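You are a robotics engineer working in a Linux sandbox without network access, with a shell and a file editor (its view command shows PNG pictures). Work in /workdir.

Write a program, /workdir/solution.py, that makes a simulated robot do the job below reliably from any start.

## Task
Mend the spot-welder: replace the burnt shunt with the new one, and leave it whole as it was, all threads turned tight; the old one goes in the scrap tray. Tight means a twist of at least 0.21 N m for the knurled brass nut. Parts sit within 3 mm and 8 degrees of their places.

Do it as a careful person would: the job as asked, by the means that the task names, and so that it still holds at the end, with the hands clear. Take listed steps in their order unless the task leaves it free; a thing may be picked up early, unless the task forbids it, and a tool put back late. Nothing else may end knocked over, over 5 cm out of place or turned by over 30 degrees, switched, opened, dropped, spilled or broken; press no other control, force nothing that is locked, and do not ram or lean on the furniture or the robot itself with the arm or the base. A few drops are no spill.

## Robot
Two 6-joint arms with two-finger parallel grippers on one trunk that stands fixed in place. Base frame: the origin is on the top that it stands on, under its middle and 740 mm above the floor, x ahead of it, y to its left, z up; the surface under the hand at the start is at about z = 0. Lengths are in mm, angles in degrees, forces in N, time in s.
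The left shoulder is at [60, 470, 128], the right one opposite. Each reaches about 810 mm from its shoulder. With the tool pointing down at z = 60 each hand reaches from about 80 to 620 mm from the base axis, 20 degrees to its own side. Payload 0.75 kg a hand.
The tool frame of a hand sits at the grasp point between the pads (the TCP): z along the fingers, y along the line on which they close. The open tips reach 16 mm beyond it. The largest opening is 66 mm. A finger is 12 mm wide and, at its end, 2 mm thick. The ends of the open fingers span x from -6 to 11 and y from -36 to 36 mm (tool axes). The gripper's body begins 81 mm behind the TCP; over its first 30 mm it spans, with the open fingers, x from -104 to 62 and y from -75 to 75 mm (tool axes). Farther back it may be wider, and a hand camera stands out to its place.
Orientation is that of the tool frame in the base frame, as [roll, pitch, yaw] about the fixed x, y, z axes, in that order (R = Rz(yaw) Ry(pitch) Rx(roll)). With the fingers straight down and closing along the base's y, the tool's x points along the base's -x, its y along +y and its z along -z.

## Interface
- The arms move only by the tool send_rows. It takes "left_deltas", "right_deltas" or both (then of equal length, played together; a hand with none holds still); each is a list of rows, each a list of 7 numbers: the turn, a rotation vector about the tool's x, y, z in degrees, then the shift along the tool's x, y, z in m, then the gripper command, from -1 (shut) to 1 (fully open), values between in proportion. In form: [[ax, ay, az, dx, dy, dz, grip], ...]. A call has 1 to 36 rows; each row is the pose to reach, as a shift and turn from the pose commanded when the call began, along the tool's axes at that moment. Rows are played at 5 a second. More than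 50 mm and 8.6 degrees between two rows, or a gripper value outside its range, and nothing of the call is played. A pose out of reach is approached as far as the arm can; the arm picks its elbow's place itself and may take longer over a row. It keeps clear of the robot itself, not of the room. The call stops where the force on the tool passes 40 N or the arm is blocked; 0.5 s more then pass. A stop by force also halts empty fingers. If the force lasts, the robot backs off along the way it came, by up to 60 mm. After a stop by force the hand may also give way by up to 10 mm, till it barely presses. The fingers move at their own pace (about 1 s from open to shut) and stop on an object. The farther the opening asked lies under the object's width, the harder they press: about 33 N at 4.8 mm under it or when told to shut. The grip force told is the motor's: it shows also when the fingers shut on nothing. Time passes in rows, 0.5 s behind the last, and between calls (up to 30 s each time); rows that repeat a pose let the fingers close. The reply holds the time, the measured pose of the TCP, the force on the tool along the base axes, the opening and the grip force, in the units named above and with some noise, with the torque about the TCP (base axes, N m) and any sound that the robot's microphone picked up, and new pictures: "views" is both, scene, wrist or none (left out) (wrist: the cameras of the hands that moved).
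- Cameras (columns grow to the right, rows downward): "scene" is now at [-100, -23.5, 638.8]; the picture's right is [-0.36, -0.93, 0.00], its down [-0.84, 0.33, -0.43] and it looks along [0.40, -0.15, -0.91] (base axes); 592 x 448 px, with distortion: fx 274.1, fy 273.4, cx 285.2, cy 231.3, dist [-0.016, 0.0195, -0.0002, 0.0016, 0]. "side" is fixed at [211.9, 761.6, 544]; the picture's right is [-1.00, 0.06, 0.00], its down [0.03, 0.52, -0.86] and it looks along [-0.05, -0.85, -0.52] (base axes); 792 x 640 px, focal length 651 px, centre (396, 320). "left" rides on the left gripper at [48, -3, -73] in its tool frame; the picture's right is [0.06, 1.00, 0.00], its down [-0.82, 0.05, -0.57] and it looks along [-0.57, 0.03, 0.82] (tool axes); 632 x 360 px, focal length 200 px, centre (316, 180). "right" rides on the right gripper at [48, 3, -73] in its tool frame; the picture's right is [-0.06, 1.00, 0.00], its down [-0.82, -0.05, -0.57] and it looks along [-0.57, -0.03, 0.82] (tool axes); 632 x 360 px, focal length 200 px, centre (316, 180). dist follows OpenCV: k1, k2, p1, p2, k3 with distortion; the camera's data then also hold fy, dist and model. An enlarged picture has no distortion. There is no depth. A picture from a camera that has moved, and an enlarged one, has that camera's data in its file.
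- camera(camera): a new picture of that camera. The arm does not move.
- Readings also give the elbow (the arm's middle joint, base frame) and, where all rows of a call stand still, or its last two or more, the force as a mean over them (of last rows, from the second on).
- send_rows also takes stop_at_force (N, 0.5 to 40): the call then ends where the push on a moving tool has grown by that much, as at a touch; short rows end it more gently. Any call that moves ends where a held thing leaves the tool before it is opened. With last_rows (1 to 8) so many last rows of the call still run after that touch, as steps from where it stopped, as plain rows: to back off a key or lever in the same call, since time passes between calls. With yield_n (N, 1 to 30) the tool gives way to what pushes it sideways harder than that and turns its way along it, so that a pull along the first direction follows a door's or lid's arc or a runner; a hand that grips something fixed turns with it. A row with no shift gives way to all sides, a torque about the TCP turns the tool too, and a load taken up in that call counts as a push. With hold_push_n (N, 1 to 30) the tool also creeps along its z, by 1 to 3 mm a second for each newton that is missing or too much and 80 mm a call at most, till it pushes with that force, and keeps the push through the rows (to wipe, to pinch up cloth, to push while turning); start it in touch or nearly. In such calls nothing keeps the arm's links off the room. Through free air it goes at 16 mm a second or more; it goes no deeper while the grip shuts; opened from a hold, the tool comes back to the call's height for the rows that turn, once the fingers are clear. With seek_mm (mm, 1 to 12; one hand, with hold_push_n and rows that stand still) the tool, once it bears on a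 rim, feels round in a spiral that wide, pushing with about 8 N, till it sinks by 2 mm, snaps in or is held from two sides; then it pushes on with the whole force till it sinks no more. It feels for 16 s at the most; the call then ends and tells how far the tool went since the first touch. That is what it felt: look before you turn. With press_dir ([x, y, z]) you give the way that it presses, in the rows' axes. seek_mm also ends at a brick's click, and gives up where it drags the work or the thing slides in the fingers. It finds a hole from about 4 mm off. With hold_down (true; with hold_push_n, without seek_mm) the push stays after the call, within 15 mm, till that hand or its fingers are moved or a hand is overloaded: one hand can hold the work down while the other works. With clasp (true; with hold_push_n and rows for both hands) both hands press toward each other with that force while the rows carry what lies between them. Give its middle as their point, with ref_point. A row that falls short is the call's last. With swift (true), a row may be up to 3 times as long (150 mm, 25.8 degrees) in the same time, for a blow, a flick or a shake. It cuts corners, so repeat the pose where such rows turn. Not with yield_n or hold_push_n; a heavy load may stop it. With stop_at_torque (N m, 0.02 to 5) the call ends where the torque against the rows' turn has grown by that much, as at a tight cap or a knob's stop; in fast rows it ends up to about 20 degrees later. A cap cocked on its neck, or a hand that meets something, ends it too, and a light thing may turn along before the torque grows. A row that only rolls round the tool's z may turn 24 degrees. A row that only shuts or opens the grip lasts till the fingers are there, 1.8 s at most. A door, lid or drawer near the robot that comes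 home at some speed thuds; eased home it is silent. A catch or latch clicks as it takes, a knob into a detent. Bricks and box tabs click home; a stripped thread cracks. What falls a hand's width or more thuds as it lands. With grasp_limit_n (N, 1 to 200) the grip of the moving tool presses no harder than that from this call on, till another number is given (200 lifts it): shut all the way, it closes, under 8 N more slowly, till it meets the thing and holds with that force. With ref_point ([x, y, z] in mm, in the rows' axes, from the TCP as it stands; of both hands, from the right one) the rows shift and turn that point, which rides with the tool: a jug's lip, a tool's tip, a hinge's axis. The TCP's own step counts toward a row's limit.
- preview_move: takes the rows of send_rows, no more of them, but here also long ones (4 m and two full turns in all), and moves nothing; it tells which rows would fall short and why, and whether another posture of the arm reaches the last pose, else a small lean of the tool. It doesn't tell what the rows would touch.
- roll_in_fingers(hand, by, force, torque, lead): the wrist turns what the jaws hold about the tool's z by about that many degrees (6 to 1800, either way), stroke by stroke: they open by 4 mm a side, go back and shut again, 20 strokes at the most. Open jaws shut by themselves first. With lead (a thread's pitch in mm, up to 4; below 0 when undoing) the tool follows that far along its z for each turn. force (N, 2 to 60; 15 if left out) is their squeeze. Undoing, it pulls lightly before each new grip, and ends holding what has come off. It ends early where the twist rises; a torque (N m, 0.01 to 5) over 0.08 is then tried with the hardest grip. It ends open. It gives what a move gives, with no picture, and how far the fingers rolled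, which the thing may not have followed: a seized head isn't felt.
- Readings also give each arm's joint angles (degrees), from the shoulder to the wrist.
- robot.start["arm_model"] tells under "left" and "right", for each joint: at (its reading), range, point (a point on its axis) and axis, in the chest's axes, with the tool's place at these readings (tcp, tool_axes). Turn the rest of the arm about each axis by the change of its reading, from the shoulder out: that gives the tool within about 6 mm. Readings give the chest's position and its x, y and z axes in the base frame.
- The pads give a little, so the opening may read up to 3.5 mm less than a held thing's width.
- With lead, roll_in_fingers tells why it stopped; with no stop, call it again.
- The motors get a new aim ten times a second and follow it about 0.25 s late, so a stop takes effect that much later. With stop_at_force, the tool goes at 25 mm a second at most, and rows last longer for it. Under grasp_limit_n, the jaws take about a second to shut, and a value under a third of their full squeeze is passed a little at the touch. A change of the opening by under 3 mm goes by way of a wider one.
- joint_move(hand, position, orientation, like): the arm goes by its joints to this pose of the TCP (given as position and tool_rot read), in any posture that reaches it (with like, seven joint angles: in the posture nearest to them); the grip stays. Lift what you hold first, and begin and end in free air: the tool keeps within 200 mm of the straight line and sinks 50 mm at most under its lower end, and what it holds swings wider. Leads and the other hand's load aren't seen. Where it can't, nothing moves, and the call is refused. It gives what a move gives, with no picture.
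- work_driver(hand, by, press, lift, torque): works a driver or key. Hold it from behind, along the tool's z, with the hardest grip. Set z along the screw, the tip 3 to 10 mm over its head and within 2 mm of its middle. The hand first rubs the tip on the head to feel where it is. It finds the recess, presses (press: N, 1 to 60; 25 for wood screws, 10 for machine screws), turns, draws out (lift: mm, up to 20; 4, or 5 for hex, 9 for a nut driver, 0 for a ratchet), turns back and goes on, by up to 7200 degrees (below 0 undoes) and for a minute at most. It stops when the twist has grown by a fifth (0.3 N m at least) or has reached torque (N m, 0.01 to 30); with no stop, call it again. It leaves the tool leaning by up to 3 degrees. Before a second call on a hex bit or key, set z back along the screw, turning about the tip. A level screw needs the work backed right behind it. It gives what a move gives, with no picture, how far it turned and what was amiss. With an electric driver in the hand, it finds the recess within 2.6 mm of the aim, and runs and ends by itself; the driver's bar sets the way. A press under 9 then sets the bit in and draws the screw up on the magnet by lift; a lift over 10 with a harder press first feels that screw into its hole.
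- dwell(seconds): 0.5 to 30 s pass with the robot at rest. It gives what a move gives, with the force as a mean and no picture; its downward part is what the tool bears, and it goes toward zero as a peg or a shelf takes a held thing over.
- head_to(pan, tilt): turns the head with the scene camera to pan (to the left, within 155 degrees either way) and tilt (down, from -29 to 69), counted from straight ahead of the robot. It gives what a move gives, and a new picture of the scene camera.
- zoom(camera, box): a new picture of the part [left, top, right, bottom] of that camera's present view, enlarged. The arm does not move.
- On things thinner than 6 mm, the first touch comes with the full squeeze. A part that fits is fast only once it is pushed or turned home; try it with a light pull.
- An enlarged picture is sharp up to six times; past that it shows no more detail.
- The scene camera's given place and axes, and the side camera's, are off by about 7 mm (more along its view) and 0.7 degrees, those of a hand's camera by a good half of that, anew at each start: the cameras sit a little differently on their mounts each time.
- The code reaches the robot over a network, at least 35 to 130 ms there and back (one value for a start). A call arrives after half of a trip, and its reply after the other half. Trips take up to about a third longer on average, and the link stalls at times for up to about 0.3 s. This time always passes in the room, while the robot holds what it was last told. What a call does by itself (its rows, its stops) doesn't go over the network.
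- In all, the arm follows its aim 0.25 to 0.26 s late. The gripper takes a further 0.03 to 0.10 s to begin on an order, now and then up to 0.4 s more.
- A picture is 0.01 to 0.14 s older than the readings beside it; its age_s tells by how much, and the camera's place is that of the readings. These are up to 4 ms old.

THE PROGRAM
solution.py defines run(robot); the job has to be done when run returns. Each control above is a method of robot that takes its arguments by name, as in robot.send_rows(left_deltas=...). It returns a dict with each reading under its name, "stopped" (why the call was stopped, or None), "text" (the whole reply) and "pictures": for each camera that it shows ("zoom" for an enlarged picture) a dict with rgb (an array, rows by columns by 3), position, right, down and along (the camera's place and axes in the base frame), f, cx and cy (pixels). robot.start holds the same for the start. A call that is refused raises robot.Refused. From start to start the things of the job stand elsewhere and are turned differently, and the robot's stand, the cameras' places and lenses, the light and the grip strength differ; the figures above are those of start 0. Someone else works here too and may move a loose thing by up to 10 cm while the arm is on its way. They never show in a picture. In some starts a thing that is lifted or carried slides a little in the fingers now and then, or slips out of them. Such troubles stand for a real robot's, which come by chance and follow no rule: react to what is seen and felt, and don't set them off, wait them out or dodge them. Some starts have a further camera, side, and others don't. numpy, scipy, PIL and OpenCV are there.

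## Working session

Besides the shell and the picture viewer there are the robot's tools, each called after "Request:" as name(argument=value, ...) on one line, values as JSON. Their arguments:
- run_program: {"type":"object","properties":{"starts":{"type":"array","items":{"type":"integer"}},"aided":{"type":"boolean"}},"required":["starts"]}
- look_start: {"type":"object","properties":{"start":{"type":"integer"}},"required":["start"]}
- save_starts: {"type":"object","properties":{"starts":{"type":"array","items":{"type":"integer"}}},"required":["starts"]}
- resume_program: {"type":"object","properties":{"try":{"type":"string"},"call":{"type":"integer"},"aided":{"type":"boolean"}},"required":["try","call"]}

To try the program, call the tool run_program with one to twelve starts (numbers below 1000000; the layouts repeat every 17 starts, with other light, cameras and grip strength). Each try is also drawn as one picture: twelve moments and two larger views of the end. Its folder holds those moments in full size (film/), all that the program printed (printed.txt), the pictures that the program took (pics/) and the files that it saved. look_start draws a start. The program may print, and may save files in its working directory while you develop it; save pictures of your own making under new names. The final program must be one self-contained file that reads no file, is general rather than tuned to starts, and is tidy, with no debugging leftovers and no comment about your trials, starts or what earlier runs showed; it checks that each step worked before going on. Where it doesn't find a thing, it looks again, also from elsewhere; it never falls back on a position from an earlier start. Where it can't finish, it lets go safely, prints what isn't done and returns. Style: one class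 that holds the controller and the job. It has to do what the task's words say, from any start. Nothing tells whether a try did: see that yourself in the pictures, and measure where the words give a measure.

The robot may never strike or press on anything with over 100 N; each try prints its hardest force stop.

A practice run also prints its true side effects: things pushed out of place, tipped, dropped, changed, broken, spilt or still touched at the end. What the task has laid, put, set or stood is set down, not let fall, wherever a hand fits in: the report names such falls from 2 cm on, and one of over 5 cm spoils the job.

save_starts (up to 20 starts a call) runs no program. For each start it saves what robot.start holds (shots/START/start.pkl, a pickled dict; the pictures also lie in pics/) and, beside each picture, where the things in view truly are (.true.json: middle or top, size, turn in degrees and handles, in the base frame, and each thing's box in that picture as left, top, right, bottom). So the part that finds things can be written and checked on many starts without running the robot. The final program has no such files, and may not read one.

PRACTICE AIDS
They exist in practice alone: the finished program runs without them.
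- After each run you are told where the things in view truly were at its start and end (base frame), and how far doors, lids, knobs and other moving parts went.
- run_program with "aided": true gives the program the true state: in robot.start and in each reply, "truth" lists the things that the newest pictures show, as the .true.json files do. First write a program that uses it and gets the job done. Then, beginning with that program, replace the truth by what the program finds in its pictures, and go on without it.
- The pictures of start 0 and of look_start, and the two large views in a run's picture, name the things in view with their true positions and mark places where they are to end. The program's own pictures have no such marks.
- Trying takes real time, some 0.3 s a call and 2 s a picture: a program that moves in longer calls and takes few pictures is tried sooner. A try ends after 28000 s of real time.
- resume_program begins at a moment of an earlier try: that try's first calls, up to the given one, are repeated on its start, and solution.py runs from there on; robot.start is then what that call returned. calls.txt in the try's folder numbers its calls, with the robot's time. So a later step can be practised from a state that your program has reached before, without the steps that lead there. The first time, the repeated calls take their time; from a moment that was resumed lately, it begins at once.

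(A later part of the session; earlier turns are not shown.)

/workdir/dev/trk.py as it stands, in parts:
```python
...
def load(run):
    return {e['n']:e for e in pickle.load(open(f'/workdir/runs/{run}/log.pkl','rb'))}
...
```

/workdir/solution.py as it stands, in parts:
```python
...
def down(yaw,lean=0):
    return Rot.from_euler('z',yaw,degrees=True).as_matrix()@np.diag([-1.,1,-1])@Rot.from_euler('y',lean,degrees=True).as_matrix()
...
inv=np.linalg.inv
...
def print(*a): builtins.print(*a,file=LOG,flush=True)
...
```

```bash
cd /workdir; cat runs/007_start10/out.txt | tr -s ' ' | head -42
```

```text
dither 1 [-1.88 -0.41 -3.96 0.5 -0. -0.2 ] [ 0.34 0.33 0.26 -0.23 -0.14 0.17]
dither 1 [ 0.72 -0.61 -1.46 0.1 -0.1 0.1 ] [ 0.01 0.25 -0.09 -0.14 -0.11 0.13]
dither 2 [0.73 2.22 1.04 0.1 0. 0.1 ] [-0.18 -0.3 0.28 -0.05 0.12 -0.08]
dither 2 [0.83 0.42 0.64 0. 0. 0. ] [-0.11 -0.01 -0.11 -0. 0.12 -0.11]
dither 1 [ 1.34 0.18 -1.29 0.1 0. 0.3 ] [-0.14 0.18 -0.04 -0.04 -0.05 0.17]
dither 1 [ 0.24 -1.52 -0.09 -0.1 -0.1 -0.1 ] [ 0.08 0.21 -0.32 -0.04 -0.03 -0.02]
dither 2 [-1.16 0.82 1.38 0.2 0.1 -0.1 ] [ 0.09 -0.12 -0.08 0.01 0.43 -0.01]
dither 2 [ 0.24 -0.78 2.08 -0.5 -0.2 -0.3 ] [-0. -0.26 -0. 0.03 -0.27 -0.3 ]
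dither 1 [-0.71 -0.52 1.92 -0.4 -0.1 0.2 ] [ 0.07 -0.3 0.09 0.08 -0.19 0.26]
dither 1 [-1.41 1.38 -0.48 0.3 0.1 0.1 ] [ 0.1 -0.14 0.31 -0.04 0.15 0.21]
dither 2 [ 0.52 -0.02 -4.47 0.4 0.1 -0. ] [-0.02 0.44 0.17 -0.08 -0.21 -0.01]
dither 2 [ 0.72 -0.72 1.63 -0.1 -0.2 -0.3 ] [ 0.02 0.05 -0.38 -0.14 0.16 -0.27]
bias [-0.18 -0.22 -0.06 0.44 0.03 -0.08]
plain [ 3.52 -0.6 -4.21 0.1 0.1 0.3 ]
 [-0.38 1. -1.71 0.4 0.3 -0. ] e [ 0.38 -0.6 0.12 -0.05 0.34 0.09] moved [ 0.33 -0.44 0.2 0.05 0.59 0.02] lag [ 0.44 -0.76 0.31 -0.1 0.09 0.06]
 [-0.28 -0.1 1.29 -0.3 -0. 0. ] e [ 0.05 -0.16 -0.08 -0.1 -0.25 0.06] moved [ 0.04 -0.39 0.03 0.02 -0.4 0.03] lag [ 0.45 -0.53 -0.5 -0.13 0.04 0.03]
 [-0.58 -0.2 1.79 -0.4 0.1 -0.2 ] e [ 0.02 0.23 -0.11 -0.13 0.15 0.03] moved [-0.02 -0.05 -0.02 0.13 0.02 -0.23] lag [ 0.47 0.73 -0.58 -0.26 0.23 0.25]
 [ 0.72 -0.5 1.59 -0.2 -0.2 -0.1 ] e [ 0.04 0.28 -0.09 -0.26 0.13 0.25] moved [ 0.02 0.22 -0.3 -0.36 0.13 0.15] lag [ 0.49 0.79 -0.37 -0.16 0.23 0.36]
 [ 0.02 0.8 -1.61 0.6 0.1 -0. ] e [ 0.01 0.06 0.21 0.1 -0.01 0.11] moved [ 0.04 0.36 0.05 -0.07 0.44 0.14] lag [ 0.45 0.48 0.55 -0.1 -0.21 0.22]
plain [-0.73 -2.04 -3.14 0.2 0.2 -0.1 ]
 [-0.73 0.16 -1.24 0.1 0.1 -0. ] e [-0.15 -0.56 0.27 -0.09 0.03 -0.04] moved [-0.1 -0.55 0.48 -0.05 -0.06 0.01] lag [-0.3 -0.58 0.18 -0.05 0.09 -0.05]
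 [-0.33 -0.44 0.26 -0.1 0.1 0.1 ] e [-0.05 -0.02 -0.21 -0.05 0.09 -0.05] moved [-0.05 -0. -0.29 0.09 0.11 0.05] lag [-0.3 -0.58 -0.31 -0.13 -0.01 -0.1 ]
 [ 0.17 -0.34 0.56 -0.1 -0. 0.1 ] e [-0. -0.02 0.08 -0.13 -0.01 -0.1 ] moved [-0.02 -0.01 -0.04 -0.09 0.01 -0.02] lag [-0.28 -0.57 0.51 -0.04 -0.02 -0.08]
 [ 0.07 0.06 -0.54 -0. -0. 0.2 ] e [ 0.02 -0.01 0.12 -0.04 -0.02 -0.08] moved [ 0.01 -0.01 0.22 -0.04 -0.12 0.11] lag [-0.29 -0.57 0.41 -0. 0.1 -0.19]
 [-0.13 -0.44 -0.04 -0.2 0.1 0.1 ] e [ 0.01 -0. -0.1 -0. 0.1 -0.19] moved [-0.03 -0.03 -0.05 0.18 -0.06 -0.14] lag [-0.26 -0.54 -0.44 -0.18 0.27 -0.05]
plain [-1.48 -1.49 6.61 -0.9 -0.4 0.2 ]
 [-1.88 -0.39 0.81 -0.3 0. -0. ] e [-0.22 0.69 0.19 -0.06 0.1 -0.42] moved [-0.05 0.38 0.53 0.08 -0.19 -0.26] lag [-0.42 1.01 0.05 -0.14 0.28 -0.57]
 [-0.38 0.01 -2.29 0.4 0.4 -0. ] e [-0.17 0.32 -0.34 -0.14 0.28 -0.16] moved [-0.2 0.72 -0.52 0.03 0.6 -0.2 ] lag [-0.39 0.61 -0.21 -0.17 -0.03 -0.37]
 [-0.18 -0.19 -1.79 0.2 0.2 -0.1 ] e [ 0.03 -0.4 0.18 -0.17 -0.32 0.05] moved [ 0.03 -0.15 0.14 -0.09 -0.26 -0.07] lag [ 0.25 -0.7 0.43 -0.25 -0.17 -0.3 ]
 [-0.08 0.11 -0.49 0. 0.1 -0.2 ] e [ 0.01 -0.25 0.04 -0.08 -0.06 0.11] moved [-0.03 -0.23 0.11 0. -0.1 -0.13] lag [ 0.28 -0.72 0.32 -0.26 -0.07 -0.17]
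 [ 0.52 0.01 1.21 -0.3 -0.1 -0.2 ] e [ 0.04 -0.02 -0.07 -0.09 0.04 0.24] moved [-0.04 -0.22 0.01 -0.04 -0.15 -0.04] lag [ 0.36 -0.5 -0.47 -0.22 0.08 0.53]
plain [-0.15 3.04 3.32 -0.6 -0.1 0.2 ]
 [2.05 0.04 0.52 0.2 0. 0.1 ] e [ 0.21 1.08 -1.05 -0.16 0.55 0.02] moved [ 0.02 1.4 -1.64 -0.25 1.01 -0.07] lag [ 0.44 0.77 -0.46 -0.08 0.09 0.09]
 [ 0.85 0.34 -2.28 0.2 -0.1 0. ] e [ 0.19 -0.32 0.59 0.09 -0.46 0.09] moved [ 0.16 -0.18 0.81 -0.09 -0.68 0.06] lag [ 0.48 -0.59 0.17 0.01 0.11 0.03]
 [ 0.35 0.74 -0.98 0.1 -0. -0. ] e [ 0.04 -0.14 -0.22 0.18 0.22 0.03] moved [-0.02 -0.17 0.02 0.13 0.1 -0.03] lag [ 0.54 -0.55 -0.63 0.13 0.23 0.06]
 [-1.25 -0.46 1.92 -0.1 -0.1 -0.2 ] e [ 0.06 0.04 -0.24 0.04 0.12 0.06] moved [ 0.24 -0.11 -0.39 -0.01 0.27 0.04] lag [ 0.36 -0.45 -0.49 0.14 0.08 0.02]
 [-0.25 0.24 -1.18 0. -0. -0.1 ] e [-0.18 0.14 0.15 0.05 -0.15 0.02] moved [-0.17 0.08 0.46 0.05 -0.41 -0.07] lag [-0.26 0.51 0.07 0.09 0.15 0.09]
plain [-1.59 1.02 3.14 -0.1 0.1 -0.1 ]
 [-0.19 -0.98 2.04 -0.3 -0.2 -0.1 ] e [-0.06 0.42 -0.06 -0.13 -0.31 0.04] moved [ 0.03 0.3 -0.26 -0.18 -0.35 0.04] lag [-0.34 0.57 -0.19 0.05 -0.27 0. ]
 [ 1.01 -1.08 0.74 -0.4 -0.3 -0. ] e [-0.09 0.12 0.2 0.05 0.04 0. ] moved [-0.11 0.05 0.17 -0.05 -0.36 -0. ] lag [-0.33 0.65 0.41 0.1 0.08 0.01]
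 [ 0.21 1.02 -1.26 0.1 0.1 0.1 ] e [0.01 0.07 0.02 0.1 0.39 0.01] moved [-0.08 0.01 0.36 0.14 0.25 0.01] lag [-0.24 0.71 0.05 -0.05 0.25 0. ]
 [ 0.51 0.52 -0.06 0.3 0.3 0.2 ] e [ 0.1 0.06 -0.34 -0.05 0.14 0. ] moved [-0.05 0.31 -0.72 0.09 0.67 0.05] lag [ 0.39 0.46 -0.01 -0.14 -0.28 -0.05]
```

```bash
cd /workdir; mkdir -p src; cat > src/a_head.py <<'E'
"""Mends the spot-welder: the burnt shunt goes to the scrap tray, the new one takes its place.

All things are found by fitting their outlines to pictures. The welder itself serves as the
target against which the cameras and the soft arms are calibrated as the work goes on.
Lengths are in mm, angles in degrees; a pose is a 4 x 4 matrix.
"""
import itertools
from types import SimpleNamespace

import cv2
import numpy as np
from numpy.linalg import inv, norm
from scipy.spatial.transform import Rotation

# What lies on the inner side of an edge, as against its outer side.
YELLOW, COPPER, LIGHT, GREY, DARK, RED, ANY = range(7)

# The welder, seen from the point on the bench midway between its studs; x runs toward its back.
# Each block: low corner, high corner, radius of its edges, look.
PLATE = ((-50, -255, 0), (150, 235, 8), 1.2, YELLOW)
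LABEL = ((-5, 126, 88.2), (35, 196, 88.2), 0, LIGHT)
BLOCKS = (
    ((-30, 112, 8), (130, 210, 88), 9, GREY),
    ((-18, 43, 36), (18, 112, 62), 1.5, COPPER),
    ((-18, -88, 36), (84, -43, 62), 1.5, COPPER),
    ((42, 96, 26), (92, 110, 76), 1.5, GREY),
    ((42, -11, 8), (92, 4, 76), 1.5, GREY),
    ((105, -188, 34), (130, 112, 65), 2, COPPER),
)
FITTINGS = (((43, 0, 27), (89, 95, 73)), ((55, -225, 40), (75, 0, 60)), ((50, -240, 30), (130, -185, 68)))
STUD_Y, STUD_TOP, STUD_RADIUS, SEAT = 65.0, 91.0, 4.0, 62.0

# The parts, seen from the middle of their underside.
NUT = SimpleNamespace(radius=14.9, rim=14.4, foot=4.5, height=17.0, bore=4.9, seat=79.0)
COLLAR = SimpleNamespace(radius=13.2, rim=12.8, foot=0.4, height=11.0, bore=4.8, seat=68.0)
SHUNT = SimpleNamespace(half_length=82.0, half_width=15.0, tab=6.0, height=51.0, bore=4.75, seat=SEAT)

TIP = 16.0  # from the TCP to the ends of the fingers
SLACK = np.array([0.36, 0.58, 0.40, 0.15, 0.10, 0.30])  # how far friction lets each joint trail its command
FINE = np.array([0.03, 0.06, 0.06, 0.15, 0.12, 0.25])  # joint errors not worth a correction
JOINTS = [0, 1, 3, 4, 5, 6]  # the moving ones among the seven that are read


# ---------------------------------------------------------------- geometry

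def frame(place=(0, 0, 0), axes=None):
    pose = np.eye(4)
    pose[:3, 3] = place
    if axes is not None:
        pose[:3, :3] = axes
    return pose


def turn(vector):
    return cv2.Rodrigues(np.radians(np.asarray(vector, float)))[0]


def rotvec(pose):
    return Rotation.from_matrix(pose[:3, :3]).as_rotvec(degrees=True)


def apply(pose, points):
    return np.asarray(points, float) @ pose[:3, :3].T + pose[:3, 3]


def unit(vectors):
    return vectors / np.maximum(norm(vectors, axis=-1, keepdims=True), 1e-9)


def offset(to, start):
    """The turn and the shift, along the outer axes, that lead from one pose to another."""
    return np.r_[rotvec(to[:3, :3] @ start[:3, :3].T), to[:3, 3] - start[:3, 3]]


def nudge(pose, step):
    return frame(pose[:3, 3] + step[3:], turn(step[:3]) @ pose[:3, :3])


def raised(pose, by):
    return frame((0, 0, by)) @ pose


def level(place, yaw=0.0):
    return frame(place, turn((0, 0, yaw)))


def heading(pose):
    return np.degrees(np.arctan2(pose[1, 0], pose[0, 0]))


def tilt(pose):
    return np.degrees(np.arccos(np.clip(pose[2, 2], -1, 1)))


def downward(place, yaw=0.0, lean=0.0):
    """A tool pose with the fingers down. At yaw 0 its camera looks ahead; lean brings it over the TCP."""
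    return frame(place, turn((0, 0, yaw)) @ np.diag([-1.0, 1.0, -1.0]) @ turn((0, lean, 0)))


def corners(low, high):
    return np.array(list(itertools.product(*zip(low, high))), float)


def grid(*spans):
    """All combinations of values from -half to half, for each (half, step)."""
    axes = [np.arange(-int(half / step), int(half / step) + 1) * step for half, step in spans]
    return np.stack(np.meshgrid(*axes), -1).reshape(-1, len(spans))


def behind(points, eye, low, high):
    """Which points a box hides from the eye."""
    way = eye - points
    way[abs(way) < 1e-6] = 1e-6
    first, second = (np.asarray(low) - points) / way, (np.asarray(high) - points) / way
    enter, leave = np.minimum(first, second).max(1), np.maximum(first, second).min(1)
    return (enter < leave) & (leave > 0) & (enter < 1)

E
cat > src/b_outline.py <<'E'

# ---------------------------------------------------------------- outlines
# An outline holds what an eye sees of a thing's edges, as rows of: point, outward normal, look.

def edge(points, along, outward, eye, look):
    normals = unit(np.cross(along, eye - points))
    normals *= np.where((normals * outward).sum(1) < 0, -1, 1)[:, None]
    return np.c_[points, normals, np.full(len(points), look)]


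def line(start, end, outward, eye, look, step):
    start, end = np.asarray(start, float), np.asarray(end, float)
    count = max(1, int(norm(end - start) / step))
    points = start + np.outer((np.arange(count) + 0.5) / count, end - start)
    return edge(points, end - start, outward, eye, look)


def circle(centre, radius, eye, count, side=0, look=ANY):
    """A level circle; side 1 keeps the part whose wall faces the eye, -1 the rest."""
    angles = np.arange(count) * 2 * np.pi / count
    outward = np.c_[np.cos(angles), np.sin(angles), np.zeros(count)]
    points = centre + radius * outward
    rows = edge(points, np.cross((0, 0, 1), outward), outward, eye, look)
    return rows[side * ((eye - points) * outward).sum(1) >= 0]


def flanks(centre, radius, height, eye, step):
    """The two straight edges of an upright cylinder."""
    way = (eye - centre)[:2]
    bearing, spread = np.arctan2(way[1], way[0]), np.arccos(min(1.0, radius / max(norm(way), 1e-6)))
    rows = [np.zeros((0, 7))]
    for angle in (bearing - spread, bearing + spread) if spread > 0.3 else ():
        outward = np.array([np.cos(angle), np.sin(angle), 0])
        foot = centre + radius * outward
        rows.append(line(foot, foot + (0, 0, height), outward, eye, ANY, step))
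    return np.vstack(rows)


def block_outline(low, high, radius, look, eye, step=4.0):
    bounds = {-1: np.array(low, float) + radius, 1: np.array(high, float) - radius}
    rows = [np.zeros((0, 7))]
    for a, side_b, side_c in itertools.product(range(3), (-1, 1), (-1, 1)):
        b, c = (a + 1) % 3, (a + 2) % 3
        start, end, outward = np.zeros((3, 3))
        start[[a, b, c]] = bounds[-1][a], bounds[side_b][b], bounds[side_c][c]
        end[[a, b, c]] = bounds[1][a], start[b], start[c]
        outward[[b, c]] = side_b, side_c
        facing = (eye - start) * outward
        if facing[b] * facing[c] < 0 and end[a] - start[a] > step:
            rows.append(line(start, end, outward, eye, look, step))
            rows[-1][:, :3] += radius * rows[-1][:, 3:6]
    return np.vstack(rows)


def unhidden(rows, eye, boxes):
    for low, high in boxes:
        rows = rows[~behind(rows[:, :3], eye, low, high)]
    return rows


def welder_outline(eye):
    solids = [(np.add(block[0], -1), np.add(block[1], 1)) for block in BLOCKS] + list(FITTINGS)
    rows = [block_outline(*LABEL, eye, 3.0), unhidden(block_outline(*PLATE, eye, 5.0), eye, solids)]
    for index, block in enumerate(BLOCKS):
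        others = solids[:index] + solids[index + 1:]
        rows.append(unhidden(block_outline(*block, eye, 2.0 if index in (1, 2) else 4.0), eye, others))
    return np.vstack(rows)


def ring_outline(shape, eye):
    top, foot = np.array([0, 0, shape.height]), np.array([0, 0, shape.foot])
    wall = shape.height - shape.foot - 0.5
    return np.vstack([circle(top, shape.rim, eye, 60), circle(top, shape.bore, eye, 30),
                      circle(foot, shape.radius, eye, 60, side=1), flanks(foot, shape.radius, wall, eye, 2.0)])


def fingers_outline(opening, eye):
    rows = []
    for side in (-1, 1):
        for start, end, outward in (((7.0, -0.1, 16), (-1.0, -0.1, 16), (0, -1, 0)),
                                    ((8.2, 2.1, 15), (13.2, 13.4, -10), (0.3, 1, 0.5)),
                                    ((-2.7, 0.12, 14), (-16.3, 3.96, -24), (0, -1, 0))):
            start, end = (np.array([start, end]) + (0, opening / 2, 0)) * (1, side, 1)
            rows.append(line(start, end, np.multiply(outward, (1, side, 1)), eye, DARK, norm(end - start) / 18))
    return np.vstack(rows)

E
cat > src/c_vision.py <<'E'

# ---------------------------------------------------------------- fitting outlines to pictures

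def project(picture, points):
    """Pixels of points that are given in the camera's frame."""
    return picture.centre + picture.focal * points[..., :2] / np.maximum(points[..., 2:], 3.0)


def sample(image, pixels):
    pixels = pixels.astype(np.float32)
    return cv2.remap(image, pixels[..., 0], pixels[..., 1], cv2.INTER_LINEAR, borderMode=cv2.BORDER_REPLICATE)


def tones(colours):
    """How much colours have of each look."""
    red, green, blue = np.moveaxis(colours, -1, 0)
    warm = (red - blue) / (red + blue + 30)
    copper = 2.5 * (red - green - 0.5 * np.maximum(green - blue, 0)) / (red + green + 30)
    light = 0.7 * np.log(red + green + blue + 30)
    return np.stack([warm, copper, light, -warm, -light, (red - green) / (red + green + 30)], -1)


def contrast(inner, outer, looks):
    """How well the colours on the two sides of edges suit their looks."""
    change = tones(inner) - tones(outer)
    change = np.concatenate([change, norm(change[..., :3], axis=-1, keepdims=True)], -1)
    return np.take_along_axis(change, np.broadcast_to(looks, change.shape[:-1])[..., None], -1)[..., 0]


def in_view(picture, points):
    pixels = project(picture, points)
    size = np.array(picture.clear.shape[::-1])
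    index = np.clip(pixels, 0, size - 1).astype(int)
    inside = (points[..., 2] > 20) & (pixels > 3).all(-1) & (pixels < size - 4).all(-1)
    return inside & (picture.clear[index[..., 1], index[..., 0]] > 0)


def seen_edges(picture, pose, outline, blockers=()):
    """The outline's rows that no blocker (pose, low corner, high corner) hides."""
    eye = picture.pose[:3, 3]
    rows = outline(apply(inv(pose), eye))
    for place, low, high in blockers:
        rows = rows[~behind(apply(inv(place) @ pose, rows[:, :3]), apply(inv(place), eye), low, high)]
    return rows


def search(picture, poses, outline, shifts, blur, blockers=()):
    """Tries each pose with each shift. Gives the pose whose outline has most contrast, and that contrast."""
    smooth = cv2.GaussianBlur(picture.image, (0, 0), blur / 2)
    moves = shifts @ picture.pose[:3, :3]
    best, best_score = poses[0], -1.0
    for pose in poses:
        rows = seen_edges(picture, pose, outline, blockers)
        rows = rows[::1 + len(rows) // 200]
        if not len(rows):
            continue
        local = inv(picture.pose) @ pose
        points = apply(local, rows[:, :3]) + moves[:, None]
        pixels, across = project(picture, points), blur * unit((rows[:, 3:6] @ local[:3, :3].T)[:, :2])
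        values = contrast(sample(smooth, pixels - across), sample(smooth, pixels + across), rows[:, 6].astype(int))
        shown = in_view(picture, points)
        scores = (np.tanh(np.maximum(values, -0.1) / 0.45) * shown).sum(1) / (0.75 * shown.sum(1) + 0.25 * len(rows))
        if scores.max() > best_score:
            best, best_score = frame(shifts[scores.argmax()]) @ pose, scores.max()
    return best, best_score


def edges_near(picture, pixels, normals, looks, reach):
    """For each pixel, the distances along its normal to the edges that suit its look."""
    steps = np.arange(-reach - 3, reach + 3.01, 0.5)
    lines = pixels[:, None] + steps[:, None] * normals[:, None]
    sideways = normals[:, None, ::-1] * (-1, 1)
    colours = np.mean([sample(picture.image, lines + k * sideways) for k in range(-2, 3)], 0)
    colours = cv2.GaussianBlur(colours, (7, 1), 1.0)
    slope = 2 * norm(np.gradient(colours, axis=1), axis=2)
    before, here, after = slope[:, 5:-7], slope[:, 6:-6], slope[:, 7:-5]
    good = (here >= before) & (here > after) & (here > 4)
    good &= contrast(colours[:, 2:-10], colours[:, 10:-2], looks[:, None]) > 0.13
    good &= here > 0.3 * (here * good).max(1, keepdims=True)
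    return np.where(good, steps[6:-6] + 0.25 * (before - after) / np.minimum(before - 2 * here + after, -1e-6), 1e3)


def fit(pictures, pose, outline, doubt, reaches, blockers=(), prior=None):
    """Moves a pose till its outline lies on the pictures' edges.

    doubt tells how far the turn and the shift may be from the prior. The result holds the pose,
    the share and the count of the edge points that were found, and the pose's covariance.
    """
    prior = pose if prior is None else prior
    stiffness = np.diag(1 / np.square(doubt, dtype=float))
    result = SimpleNamespace(pose=pose, share=0.0, count=0, spread=inv(stiffness))
    for reach in reaches:
        views = []
        for picture in pictures:
            rows, local = seen_edges(picture, pose, outline, blockers), inv(picture.pose) @ pose
            rows = rows[in_view(picture, apply(local, rows[:, :3]))]
            if len(rows):
                pixels = project(picture, apply(local, rows[:, :3]))
                normals = unit((rows[:, 3:6] @ local[:3, :3].T)[:, :2])
                found = edges_near(picture, pixels, normals, rows[:, 6].astype(int), reach)
                views.append((picture, rows[:, :3], normals, found + (pixels * normals).sum(1)[:, None]))
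        if not views:
            return result
        for step in range(5):
            errors, slopes = [], []
            for picture, points, normals, found in views:
                local = apply(inv(picture.pose) @ pose, points)
                gaps = found - (project(picture, local) * normals).sum(1)[:, None]
                errors.append(np.take_along_axis(gaps, abs(gaps).argmin(1)[:, None], 1)[:, 0])
                pull = np.c_[normals, -(normals * local[:, :2]).sum(1) / local[:, 2]] * picture.focal / local[:, 2:]
                pull = pull @ picture.pose[:3, :3].T
                slopes.append(np.c_[np.radians(np.cross(points @ pose[:3, :3].T, pull)), pull])
            errors, slopes = np.concatenate(errors), np.vstack(slopes)
            scale = max(0.9, reach / 2 * 0.7 ** step)
            weights = 0.5 / (scale * (1 + (errors / scale) ** 2)) ** 2
            spread = inv(slopes.T @ (slopes * weights[:, None]) + stiffness)
            pose = nudge(pose, spread @ (slopes.T @ (weights * errors) - stiffness @ offset(pose, prior)))
        hits = abs(errors) < 1.3
        result = SimpleNamespace(pose=pose, share=hits.mean(), count=hits.sum(), spread=spread)
    return result

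E
cat > src/d_arm.py <<'E'

class WelderRepair:
    """The controller of the two arms and the job that they do."""

    def __init__(self, robot):
        self.robot = robot
        self.state = dict(robot.start)
        self.left, self.right = self.make_arm("left", 1), self.make_arm("right", -1)
        self.welder = None
        self.scene_pose = None
        self.lenses = dict(robot.start["pictures"])
        self.parts = []

    def call(self, control, **arguments):
        reply = getattr(self.robot, control)(**arguments)
        if control != "zoom":
            self.state.update(reply)
        return reply

    # ------------------------------------------------------------ the arms' model

    def make_arm(self, name, side):
        model, chest = self.state["arm_model"][name], np.array(self.state["chest position"])
        arm = SimpleNamespace(
            name=name, side=side, opening=66.0, load=None, sightings=[], weights=None,
            zero=np.array(model["at"])[JOINTS], limits=np.array(model["range"])[JOINTS],
            points=np.array(model["point"])[JOINTS] + chest, axes=unit(np.array(model["axis"])[JOINTS]),
            home=frame(model["tcp"] + chest, Rotation.from_matrix(np.transpose(model["tool_axes"])).as_matrix()))
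        arm.command = self.joints(arm)
        arm.mount = inv(self.reading(arm)) @ self.told_pose(self.state["pictures"][name])
        return arm

    def reading(self, arm):
        angles = self.state[arm.name + "_tool_rot"]
        return frame(self.state[arm.name + "_position"], Rotation.from_euler("xyz", angles, degrees=True).as_matrix())

    def width(self, arm):
        return self.state[arm.name + "_gripper_width"]

    def joints(self, arm):
        """The joint angles, refined by the tool's pose, which is read more finely."""
        return self.inverse(arm, self.reading(arm), np.array(self.state[arm.name + "_joint angles"])[JOINTS])

    @staticmethod
    def forward(arm, joints):
        """The pose that is read at these joint angles, and its Jacobian."""
        pose, axes, points = np.eye(4), [], []
        for axis, point, angle in zip(arm.axes, arm.points, joints - arm.zero):
            axes.append(pose[:3, :3] @ axis)
            points.append(apply(pose, point))
            rotation = turn(axis * angle)
            pose = pose @ frame(point - rotation @ point, rotation)
        pose = pose @ arm.home
        return pose, np.c_[axes, np.radians(np.cross(axes, pose[:3, 3] - points))].T

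    def inverse(self, arm, goal, joints):
        for _ in range(40):
            pose, jacobian = self.forward(arm, joints)
            step = np.linalg.solve(jacobian.T @ jacobian + 1e-3 * np.eye(6), jacobian.T @ offset(goal, pose))
            joints = joints + step * min(1.0, 20 / max(abs(step).max(), 1e-9))
            if abs(step).max() < 1e-3:
                break
        return joints

    def posture(self, arm, joints):
        """A posture with the ways in which joint offsets, sag and the arm's footing can displace the tool."""
        pose, jacobian = self.forward(arm, joints)
        lever = pose[:3, 3] - arm.points[0]
        footing = np.eye(6)
        footing[3:, :3] = np.radians(np.cross(np.eye(3), lever)).T
        sag = jacobian * jacobian[5] * (0, 0.08, 0.1, 0.4, 0.4, 0)
        causes = np.c_[jacobian * (1.5, 1, 1, 2, 1.5, 2), footing * (0.5, 0.5, 0.5, 10, 10, 3), sag]
        heavy = arm.load if arm.load is not None and arm.load.shape is SHUNT else None
        return SimpleNamespace(joints=joints, pose=pose, causes=causes, heavy=heavy, age=len(arm.sightings))

    @staticmethod
    def kinship(a, b):
        """The covariance of the tool's displacements in two postures."""
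        near = np.exp(-0.5 * norm((a.joints - b.joints) / (25, 25, 25, 25, 25, 80)) ** 2)
        shared = near + 0.003 * min(a.age, b.age) + 2.0 * (a.heavy is not None and a.heavy is b.heavy)
        return a.causes @ b.causes.T + shared * np.diag(np.square([0.25, 0.25, 0.15, 1.0, 1.0, 1.2]))

    def learn(self, arm, pose, spread):
        """Takes in a sighting of the tool's true pose (Gaussian process regression over the postures)."""
        sighting = self.posture(arm, self.joints(arm))
        sighting.error = offset(pose, sighting.pose)
        sighting.row = [self.kinship(sighting, other) for other in arm.sightings + [sighting]]
        sighting.row[-1] += spread + np.diag(np.square([0.08] * 3 + [0.1] * 3))
        arm.sightings.append(sighting)
        count = len(arm.sightings)
        blocks = [[arm.sightings[i].row[j] if j <= i else arm.sightings[j].row[i].T for j in range(count)]
                  for i in range(count)]
        arm.weights = np.linalg.solve(np.block(blocks), np.concatenate([each.error for each in arm.sightings]))

    def displacement(self, arm, joints):
        if not arm.sightings:
            return np.zeros(6)
        here = self.posture(arm, joints)
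        return np.hstack([self.kinship(here, other) for other in arm.sightings]) @ arm.weights

    def tool(self, arm):
        """Where the tool truly is."""
        return nudge(self.reading(arm), self.displacement(arm, self.joints(arm)))

    def solve(self, arm, goal):
        """The joint angles, elbow up, at which the tool truly is at the goal; None if there are none."""
        way = goal[:3, 3] - 200 * goal[:3, 2] - arm.points[1]
        if norm(way) > 598:
            return None
        waist = -arm.side * np.degrees(np.arctan2(way[1], way[0]))
        joints = np.array([waist, 10.0, 90.0, 0.0, 80.0, 0.0])
        pose, jacobian = self.forward(arm, joints)
        joints[5] = offset(goal, pose)[:3] @ jacobian[:3, 5]
        joints = self.inverse(arm, goal, joints)
        for _ in range(2):
            joints[5] = (joints[5] + 180) % 360 - 180
            aim = nudge(goal, -self.displacement(arm, joints))
            joints = self.inverse(arm, aim, joints)
        within = (joints > arm.limits[:, 0] + 2).all() and (joints < arm.limits[:, 1] - 2).all()
        return joints if within and norm(offset(aim, self.forward(arm, joints)[0])) < 0.1 else None

    # ------------------------------------------------------------ moving

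    def play(self, arm, commands, **options):
        """Sends joint commands as rows. Tells whether they were played to the end."""
        grip = float(np.clip(arm.opening / 33 - 1, -1, 1))
        for first in range(0, len(commands), 36):
            origin, batch = inv(self.forward(arm, arm.command)[0]), commands[first:first + 36]
            steps = [origin @ self.forward(arm, joints)[0] for joints in batch]
            rows = [[*rotvec(step).tolist(), *(step[:3, 3] / 1000).tolist(), grip] for step in steps]
            reply = self.call("send_rows", **{arm.name + "_deltas": rows}, **options)
            if reply["stopped"] or "hold_push_n" in options:
                arm.command = self.joints(arm)
                return not reply["stopped"]
            arm.command = batch[-1]
        return True

    def reach(self, arm, goal):
        joints = self.solve(arm, goal)
        if joints is None:
            raise RuntimeError(f"the {arm.name} hand cannot reach {np.round(goal[:3, 3])}")
        return joints

    def glide(self, arm, goal, pace=8.0, **options):
        """Goes straight to the goal, each joint's command leading by what its friction holds back."""
        start, before = self.reading(arm), self.joints(arm)
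        way = offset(self.forward(arm, self.reach(arm, goal))[0], start)
        count = int(np.ceil(max(norm(way[3:]) / pace, norm(way[:3]) / 4, 1e-3)))
        lead, joints, placed, commands = arm.command - before, before, before, []
        for share in np.arange(1, count + 1) / count:
            joints = self.inverse(arm, nudge(start, way * share), joints)
            sense = np.sign(joints - placed) * (abs(joints - placed) > FINE)
            lead = np.where(sense, sense * np.clip(lead * sense, 0.85 * SLACK, 1.5 * SLACK), 0.8 * lead)
            placed = np.where(sense, joints, placed)
            commands.append(placed + lead)
        if not self.play(arm, commands, **options):
            return False
        after = self.joints(arm)
        lag, moved = arm.command - after, (abs(after - before) > 0.1) & ((after - before) * sense > 0)
        lag = np.where(moved, 0.7 * lag + 0.3 * sense * SLACK, lag)
        arm.command = after + np.clip(lag, -1.5 * SLACK, 1.5 * SLACK)
        return True

    def settle(self, arm, goal, sideways=0.6, upright=1.2, pace=8.0):
        """Glides to the goal and corrects till the tool is within the bounds. Tells whether it got there."""
        for _ in range(9):
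            miss = offset(goal, self.tool(arm))
            if norm(miss[3:5]) < sideways and abs(miss[5]) < upright and norm(miss[:3]) < max(0.7, sideways / 2):
                return True
            if not self.glide(arm, goal, pace):
                return False
        return False

    def swing(self, arm, goal):
        """Travels through free air to a goal at about the same height, easing in and out."""
        before, after = self.joints(arm), self.reach(arm, goal)
        start, end = self.forward(arm, before)[0], self.forward(arm, after)[0]
        path = [self.forward(arm, before + share * (after - before))[0] for share in np.linspace(0, 1, 9)]
        steps = np.array([offset(b, a) for a, b in zip(path, path[1:])])
        count = 2 + int(8 * max(norm(steps[:, 3:], axis=1).max() / 20, norm(steps[:, :3], axis=1).max() / 4.8))
        commands = []
        for share in (1 - np.cos(np.pi * np.arange(1, count + 1) / count)) / 2:
            joints = before + share * (after - before)
            pose = self.forward(arm, joints)[0]
            pose[2, 3] = max(pose[2, 3], start[2, 3] + share * (end[2, 3] - start[2, 3]))
            commands.append(self.inverse(arm, pose, joints))
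        if not self.play(arm, commands):
            raise RuntimeError(f"the {arm.name} arm was stopped on its way: {self.state['stopped']}")

    def set_grip(self, arm, opening, **options):
        arm.opening = opening
        relaxed = (arm.command + self.joints(arm)) / 2
        self.play(arm, [relaxed] * 3, **options)

E
cat > src/e_see.py <<'E'
    # ------------------------------------------------------------ seeing

    @staticmethod
    def told_pose(data):
        axes = np.c_[data["right"], data["down"], data["along"]]
        return frame(data["position"], Rotation.from_matrix(axes).as_matrix())

    def picture(self, arm=None, target=None, span=0.0):
        """A picture from a hand's camera or, with no arm, from the head's; enlarged to span mm round a target."""
        name = arm.name if arm else "scene"
        lens = self.lenses[name]
        pose = self.tool(arm) @ arm.mount if arm else self.scene_pose
        size = np.array(lens["rgb"].shape[1::-1], float)
        middle, half = size / 2, size / 2
        if target is not None:
            x, y, depth = apply(inv(pose), target)
            half = half * np.clip(span * lens["f"] / max(depth, 1.0) / size[1], 1 / 8, 1)
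            middle = np.clip((lens["cx"], lens["cy"]) + lens["f"] * np.array([x, y]) / max(depth, 1.0), half, size - half)
        data = self.call("zoom", camera=name, box=np.r_[middle - half, middle + half].tolist())["pictures"]["zoom"]
        picture = SimpleNamespace(image=np.asarray(data["rgb"], np.float32), pose=pose, focal=data["f"],
                                  centre=np.array([data["cx"], data["cy"]]) - 0.5,
                                  clear=np.ones(data["rgb"].shape[:2], np.uint8))
        if arm:
            self.mask_fingers(arm, picture)
        return picture

    def mask_fingers(self, arm, picture):
        lower = [(-3, -0.7, 17), (9, -0.7, 17), (-3, 3, 17), (9, 3, 17), (-17, 2.5, -22), (23, 2.5, -22),
                 (-11, 21, -22), (17, 21, -22)]
        upper = lower[4:] + [(x, y, z) for x in (-28, 34) for y in (4, 30) for z in (-42, -65)]
        for side, piece in itertools.product((-1, 1), (lower, upper)):
            points = (np.array(piece) + (0, self.width(arm) / 2, 0)) * (1, side, 1)
            pixels = project(picture, apply(inv(arm.mount), points))
            cv2.fillConvexPoly(picture.clear, cv2.convexHull(pixels.astype(np.int32)), 0)

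    def calibrate_mount(self, arm):
        """Finds where the hand's camera sits from how it sees the fingers."""
        tool = self.tool(arm)
        picture = self.picture(arm, apply(tool, (0, 0, 8)), 62)
        picture.clear[:] = 1
        picture.pose = np.eye(4)

        def outline(eye):
            return fingers_outline(self.width(arm), eye)

        guess, _ = search(picture, [inv(arm.mount)], outline, grid((10, 1), (10, 1), (27, 3)), 5)
        guess, _ = search(picture, [guess], outline, grid((1.5, 0.3), (1.5, 0.3), (4, 1)), 2)
        found = fit([picture], guess, outline, [0.35] * 3 + [5] * 3, (5, 3, 2))
        if found.share > 0.6:
            arm.mount = inv(found.pose)
        return found.share > 0.6

    def blockers(self, but=None):
        """Boxes round the parts whose places are known."""
        boxes = []
        for part in self.parts:
            if part is not but and part.pose is not None:
                pose = self.tool(part.holder) @ part.in_hand if part.holder else part.pose
                if part.shape is SHUNT:
                    boxes += [(pose, (-16, -83, 0), (16, 83, 5.5)), (pose, (-16, -30, 0), (16, 30, 51))]
                else:
                    reach = part.shape.radius
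                    boxes.append((pose, (-reach, -reach, 0.5), (reach, reach, part.shape.height - 0.5)))
        return boxes

    def sight(self, arm):
        """Measures the tool's true pose from how its camera sees the welder. Tells whether that worked."""
        picture, blockers = self.picture(arm), self.blockers()
        starts, reaches = [self.welder], (8, 5, 3, 3)
        if len(arm.sightings) < 2:
            swings = [nudge(picture.pose, np.r_[0, 0, yaw, 0, 0, 0]) @ inv(picture.pose) for yaw in range(-8, 9, 2)]
            shifts = grid((36, 4), (36, 4), (10, 10))
            starts.append(search(picture, [each @ self.welder for each in swings], welder_outline, shifts, 5)[0])
            reaches = (20, 14, 10) + reaches
        found = max((fit([picture], start, welder_outline, [4] * 3 + [20] * 3, reaches, blockers) for start in starts),
                    key=lambda each: each.count)
        if found.share < 0.55 or found.count < 60:
            return False
        tool = self.welder @ inv(found.pose) @ picture.pose @ inv(arm.mount)
        carry = np.eye(6)
        carry[3:, :3] = np.radians(np.cross(np.eye(3), tool[:3, 3] - self.welder[:3, 3])).T
        self.learn(arm, tool, 2 * carry @ found.spread @ carry.T)
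        return True

    def turn_head(self, pan, tilt_down):
        self.lenses["scene"] = self.call("head_to", pan=pan, tilt=tilt_down)["pictures"]["scene"]
        self.scene_pose = self.told_pose(self.lenses["scene"])

    def find_welder(self):
        """Finds the welder on the bench, and by it the true pose of the head's camera."""
        for pan, tilt_down in ((0, 62), (20, 55), (-20, 55)):
            self.turn_head(pan, tilt_down)
            whole = self.picture()
            starts = [level(turn((0, 0, pan)) @ (260, 0, 0), pan + yaw) for yaw in range(-24, 25, 4)]
            guess, _ = search(whole, starts, welder_outline, grid((170, 8), (220, 8), (0, 1)), 3)
            found = fit([whole], guess, welder_outline, [1, 1, 3, 15, 15, 12], (6, 4, 3))
            close = [self.picture(None, apply(found.pose, (40, y, 40)), 240) for y in (-125, 110)]
            found = fit(close, found.pose, welder_outline, [1, 1, 3, 15, 15, 12], (8, 5, 3, 3))
            if found.share > 0.5:
                middle = apply(found.pose, (0, 0, 0))
                self.welder = level((middle[0], middle[1], 0), heading(found.pose))
                self.scene_pose = self.welder @ inv(found.pose) @ self.scene_pose
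                return
        raise RuntimeError("the welder is not to be seen")

E
cat > dev/harness.py <<'E'


# ======================= dev harness
import pickle, time, builtins
np.set_printoptions(precision=2, suppress=True, linewidth=220)
_LOG = open('out.txt', 'w')
_CTX = SimpleNamespace(n=0, k=0, fits=[], save=True)
def say(*a):
    builtins.print(' '.join(' '.join(str(x).split()) for x in (f'[{_CTX.n}]',) + a), file=_LOG, flush=True)
_fit = fit
def fit(pictures, pose, outline, doubt, reaches, blockers=(), prior=None):
    import sys
    r = _fit(pictures, pose, outline, doubt, reaches, blockers, prior)
    f = sys._getframe(1); who = f.f_code.co_name
    if who.startswith('<'): who = f.f_back.f_code.co_name
    _CTX.k += 1
    say('   fit', _CTX.k, who, 'share %.2f' % r.share, r.count, 'moved', offset(r.pose, pose if prior is None else prior), 'sd', np.sqrt(np.diag(r.spread)))
    for i, p in enumerate(pictures):
        im = np.ascontiguousarray(p.image[..., ::-1].astype(np.uint8))
        rows = seen_edges(p, r.pose, outline, blockers); Q = apply(inv(p.pose) @ r.pose, rows[:, :3])
        for a in project(p, Q[in_view(p, Q)]): cv2.circle(im, tuple((a * 16).astype(int)), 14, (0, 255, 0), -1, cv2.LINE_AA, 4)
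        cv2.imwrite('fit%03d_%d_n%d_%s.jpg' % (_CTX.k, i, _CTX.n, who), im)
    return r
class Dev(WelderRepair):
    truth = None
    def call(self, control, **k):
        r = super().call(control, **k); _CTX.n += 1
        if r.get('truth'): self.truth = r['truth']
        if control not in ('zoom', 'head_to', 'camera'):
            h = k.get('hand') or ('left' if 'left_deltas' in k else 'right'); s = self.state
            import sys
            f = sys._getframe(1); names = []
            while f and len(names) < 3: names.append(f.f_code.co_name); f = f.f_back
            T = self.tool(getattr(self, h)); T = T if self.welder is None else inv(self.welder) @ T
            known = ('time_s', 'left_', 'right_', 'chest', 'head pan', 'left joints', 'right joints')
            extra = [l for l in r['text'].split('\n') if not l.startswith(known)]
            say(h[0].upper(), '<'.join(n for n in names if n != 'play'), {a: b for a, b in k.items() if 'deltas' not in a and a != 'hand'} or '', 't', s['time_s'], T[:3, 3].round(1), 'z', np.degrees(T[:2, 2]).round(1), 'F', s[h + '_ft_force'], 'Tz', s[h + '_torque'][2], 'w', s[h + '_gripper_width'], s[h + '_finger_force'], 'q6', s[h + '_joint angles'][6], r['stopped'] or '', *extra)
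        return r
    def picture(self, arm=None, target=None, span=0.0):
        p = super().picture(arm, target, span)
        d = dict(vars(p)); d['image'] = cv2.imencode('.png', p.image.astype(np.uint8))[1]; d['clear'] = np.packbits(p.clear)
        d.update(n=_CTX.n, arm=arm.name if arm else None, welder=self.welder, mount=arm.mount if arm else None, width=self.width(arm) if arm else None, truth=self.truth, target=target, blockers=self.blockers(),
                 parts=[(q.name, None if q.pose is None else (self.tool(q.holder) @ q.in_hand if q.holder else q.pose), bool(q.holder)) for q in self.parts])
        with open('pics.pkl', 'ab') as f: pickle.dump(d, f)
        return p
    def snap(self, name, target, span, arm=None, side=True):
        p = self.picture(arm, target, span); ims = [p.image[..., ::-1].astype(np.uint8)]
        if side and 'side' in self.lenses:
            l = self.lenses['side']; x, y, d = apply(inv(self.told_pose(l)), target); u = np.array([l['cx'], l['cy']]) + l['f'] * np.array([x, y]) / d
            hh = np.array([1.24, 1]) * span * l['f'] / d / 2
            try: ims.append(self.call('zoom', camera='side', box=np.r_[u - hh, u + hh].tolist())['pictures']['zoom']['rgb'][..., ::-1])
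            except self.robot.Refused: pass
        cv2.imwrite('snap%03d_%s.jpg' % (_CTX.n, name), np.hstack([cv2.resize(i, (i.shape[1] * 360 // i.shape[0], 360), interpolation=cv2.INTER_AREA) for i in ims]))
        self.tell()
    def tell(self):
        for o in self.truth or []:
            if 'centre' in o and any(w in o['name'] for w in ('nut', 'collar', 'shunt')):
                key = (o['name'], *o['centre'], o['yaw'], o['tilt'])
                if key not in _CTX.fits: _CTX.fits.append(key); say('      truth', o['name'], o['centre'], 'yaw', o['yaw'], 'tilt', o['tilt'], o['foot_top_z'])
E
cat > dev/exp1.py <<'E'
def run(robot):
    d = Dev(robot); d.find_welder(); W = d.welder; say('welder', W[:3,3], heading(W))
    mk = lambda n, s, y: SimpleNamespace(name=n, shape=s, pose=W @ frame((0, y, s.seat)), holder=None)
    d.parts = [mk('burnt', SHUNT, 0), mk('nutL', NUT, 65), mk('nutR', NUT, -65), mk('colL', COLLAR, 65), mk('colR', COLLAR, -65)]
    d.swing(d.right, W @ downward((-60, -250, 220)))
    a = d.left
    d.swing(a, W @ downward((-110, 180, 200)))
    say(d.calibrate_mount(a), a.mount[:3,3])
    for p, yaw in (((-30, 120, 200), 0), ((0, 65, 165), -35), ((0, 65, 150), 0)):
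        d.swing(a, W @ downward(p, yaw)); d.sight(a)
    nut = d.parts[1]
    d.settle(a, W @ downward((0, 65, 122)), 1.5, 3); d.set_grip(a, 46); d.sight(a)
    p = d.picture(a, apply(nut.pose, (0, 0, 10)), 50)
    f = fit([p], nut.pose, lambda e: ring_outline(NUT, e), [.2,.2,.1,2,2,.5], (10, 6, 3, 3))
    d.settle(a, W @ downward((0, 65, 100))); d.sight(a)
    d.snap('pre', apply(nut.pose, (0, 0, 10)), 60, a)
    d.set_grip(a, 0); d.sight(a)
    d.snap('grip', apply(nut.pose, (0, 0, 10)), 60, a)
    for by in (-360, -720, -1800, -1800, -1800):
        r = d.call('roll_in_fingers', hand='left', by=by, force=30, lead=-1.25)
        d.snap('roll', apply(nut.pose, (0, 0, 15)), 60, a); d.sight(a)
        if d.width(a) < 32: break
    a.command = d.joints(a)
    if d.width(a) < 32:
        a.opening = 0
        d.glide(a, raised(d.tool(a), 25), 4); d.snap('up', apply(d.tool(a), (0, 0, 10)), 70, a)
        d.glide(a, raised(d.tool(a), -20), 4)
E
cat > dev/mk.sh <<'E'
#!/bin/bash
cd /workdir; cat src/[a-y]_*.py > solution.py
if [ -n "$1" ]; then cat dev/harness.py dev/$1.py >> solution.py; else cat src/z_*.py >> solution.py; fi
python3 -m py_compile solution.py
E
chmod +x dev/mk.sh; dev/mk.sh exp1
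```

```text
(no output)
```

Request:
run_program(starts=[4], aided=true)

```text
start 4: the program ran to its end; ended at 379 s after 47 calls; force stops 0; side effects: none; picture: runs/008_start4/film.png
truly, at the start (base frame, mm): new shunt middle [318.0, 439.0, 26.0], turned 50.0 degrees; pressure collar middle [163.0, 105.0, 74.0], turned -90.0 degrees; pressure collar middle [163.0, -25.0, 74.0], turned -90.0 degrees; knurled brass nut middle [163.0, 105.0, 88.0], turned -90.0 degrees; knurled brass nut middle [163.0, -25.0, 88.0], turned -90.0 degrees; burnt shunt middle [163.0, 40.0, 88.0], turned -90.0 degrees; scrap tray top [203.0, -315.0, 4.0], turned -90.0 degrees; mug middle [488.0, -430.0, 48.0], turned 50.0 degrees; dust mask middle [488.0, 510.0, 32.0], turned -70.0 degrees; scrap tray middle [203.0, -315.0, 15.0], turned -90.0 degrees; leaflet middle [470.0, -4.0, 133.0], turned -83.0 degrees
truly, at the end (base frame, mm): new shunt middle [318.0, 439.0, 26.0], turned 50.0 degrees; pressure collar middle [163.0, 105.0, 74.0], turned -87.0 degrees; pressure collar middle [163.0, -25.0, 74.0], turned -90.0 degrees; knurled brass nut middle [163.0, 105.0, 90.0], turned 138.0 degrees; knurled brass nut middle [163.0, -25.0, 88.0], turned -90.0 degrees; burnt shunt middle [163.0, 40.0, 88.0], turned -90.0 degrees; scrap tray top [203.0, -315.0, 4.0], turned -90.0 degrees; scrap tray middle [203.0, -315.0, 15.0], turned -90.0 degrees; leaflet middle [470.0, -4.0, 133.0], turned -83.0 degrees
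```

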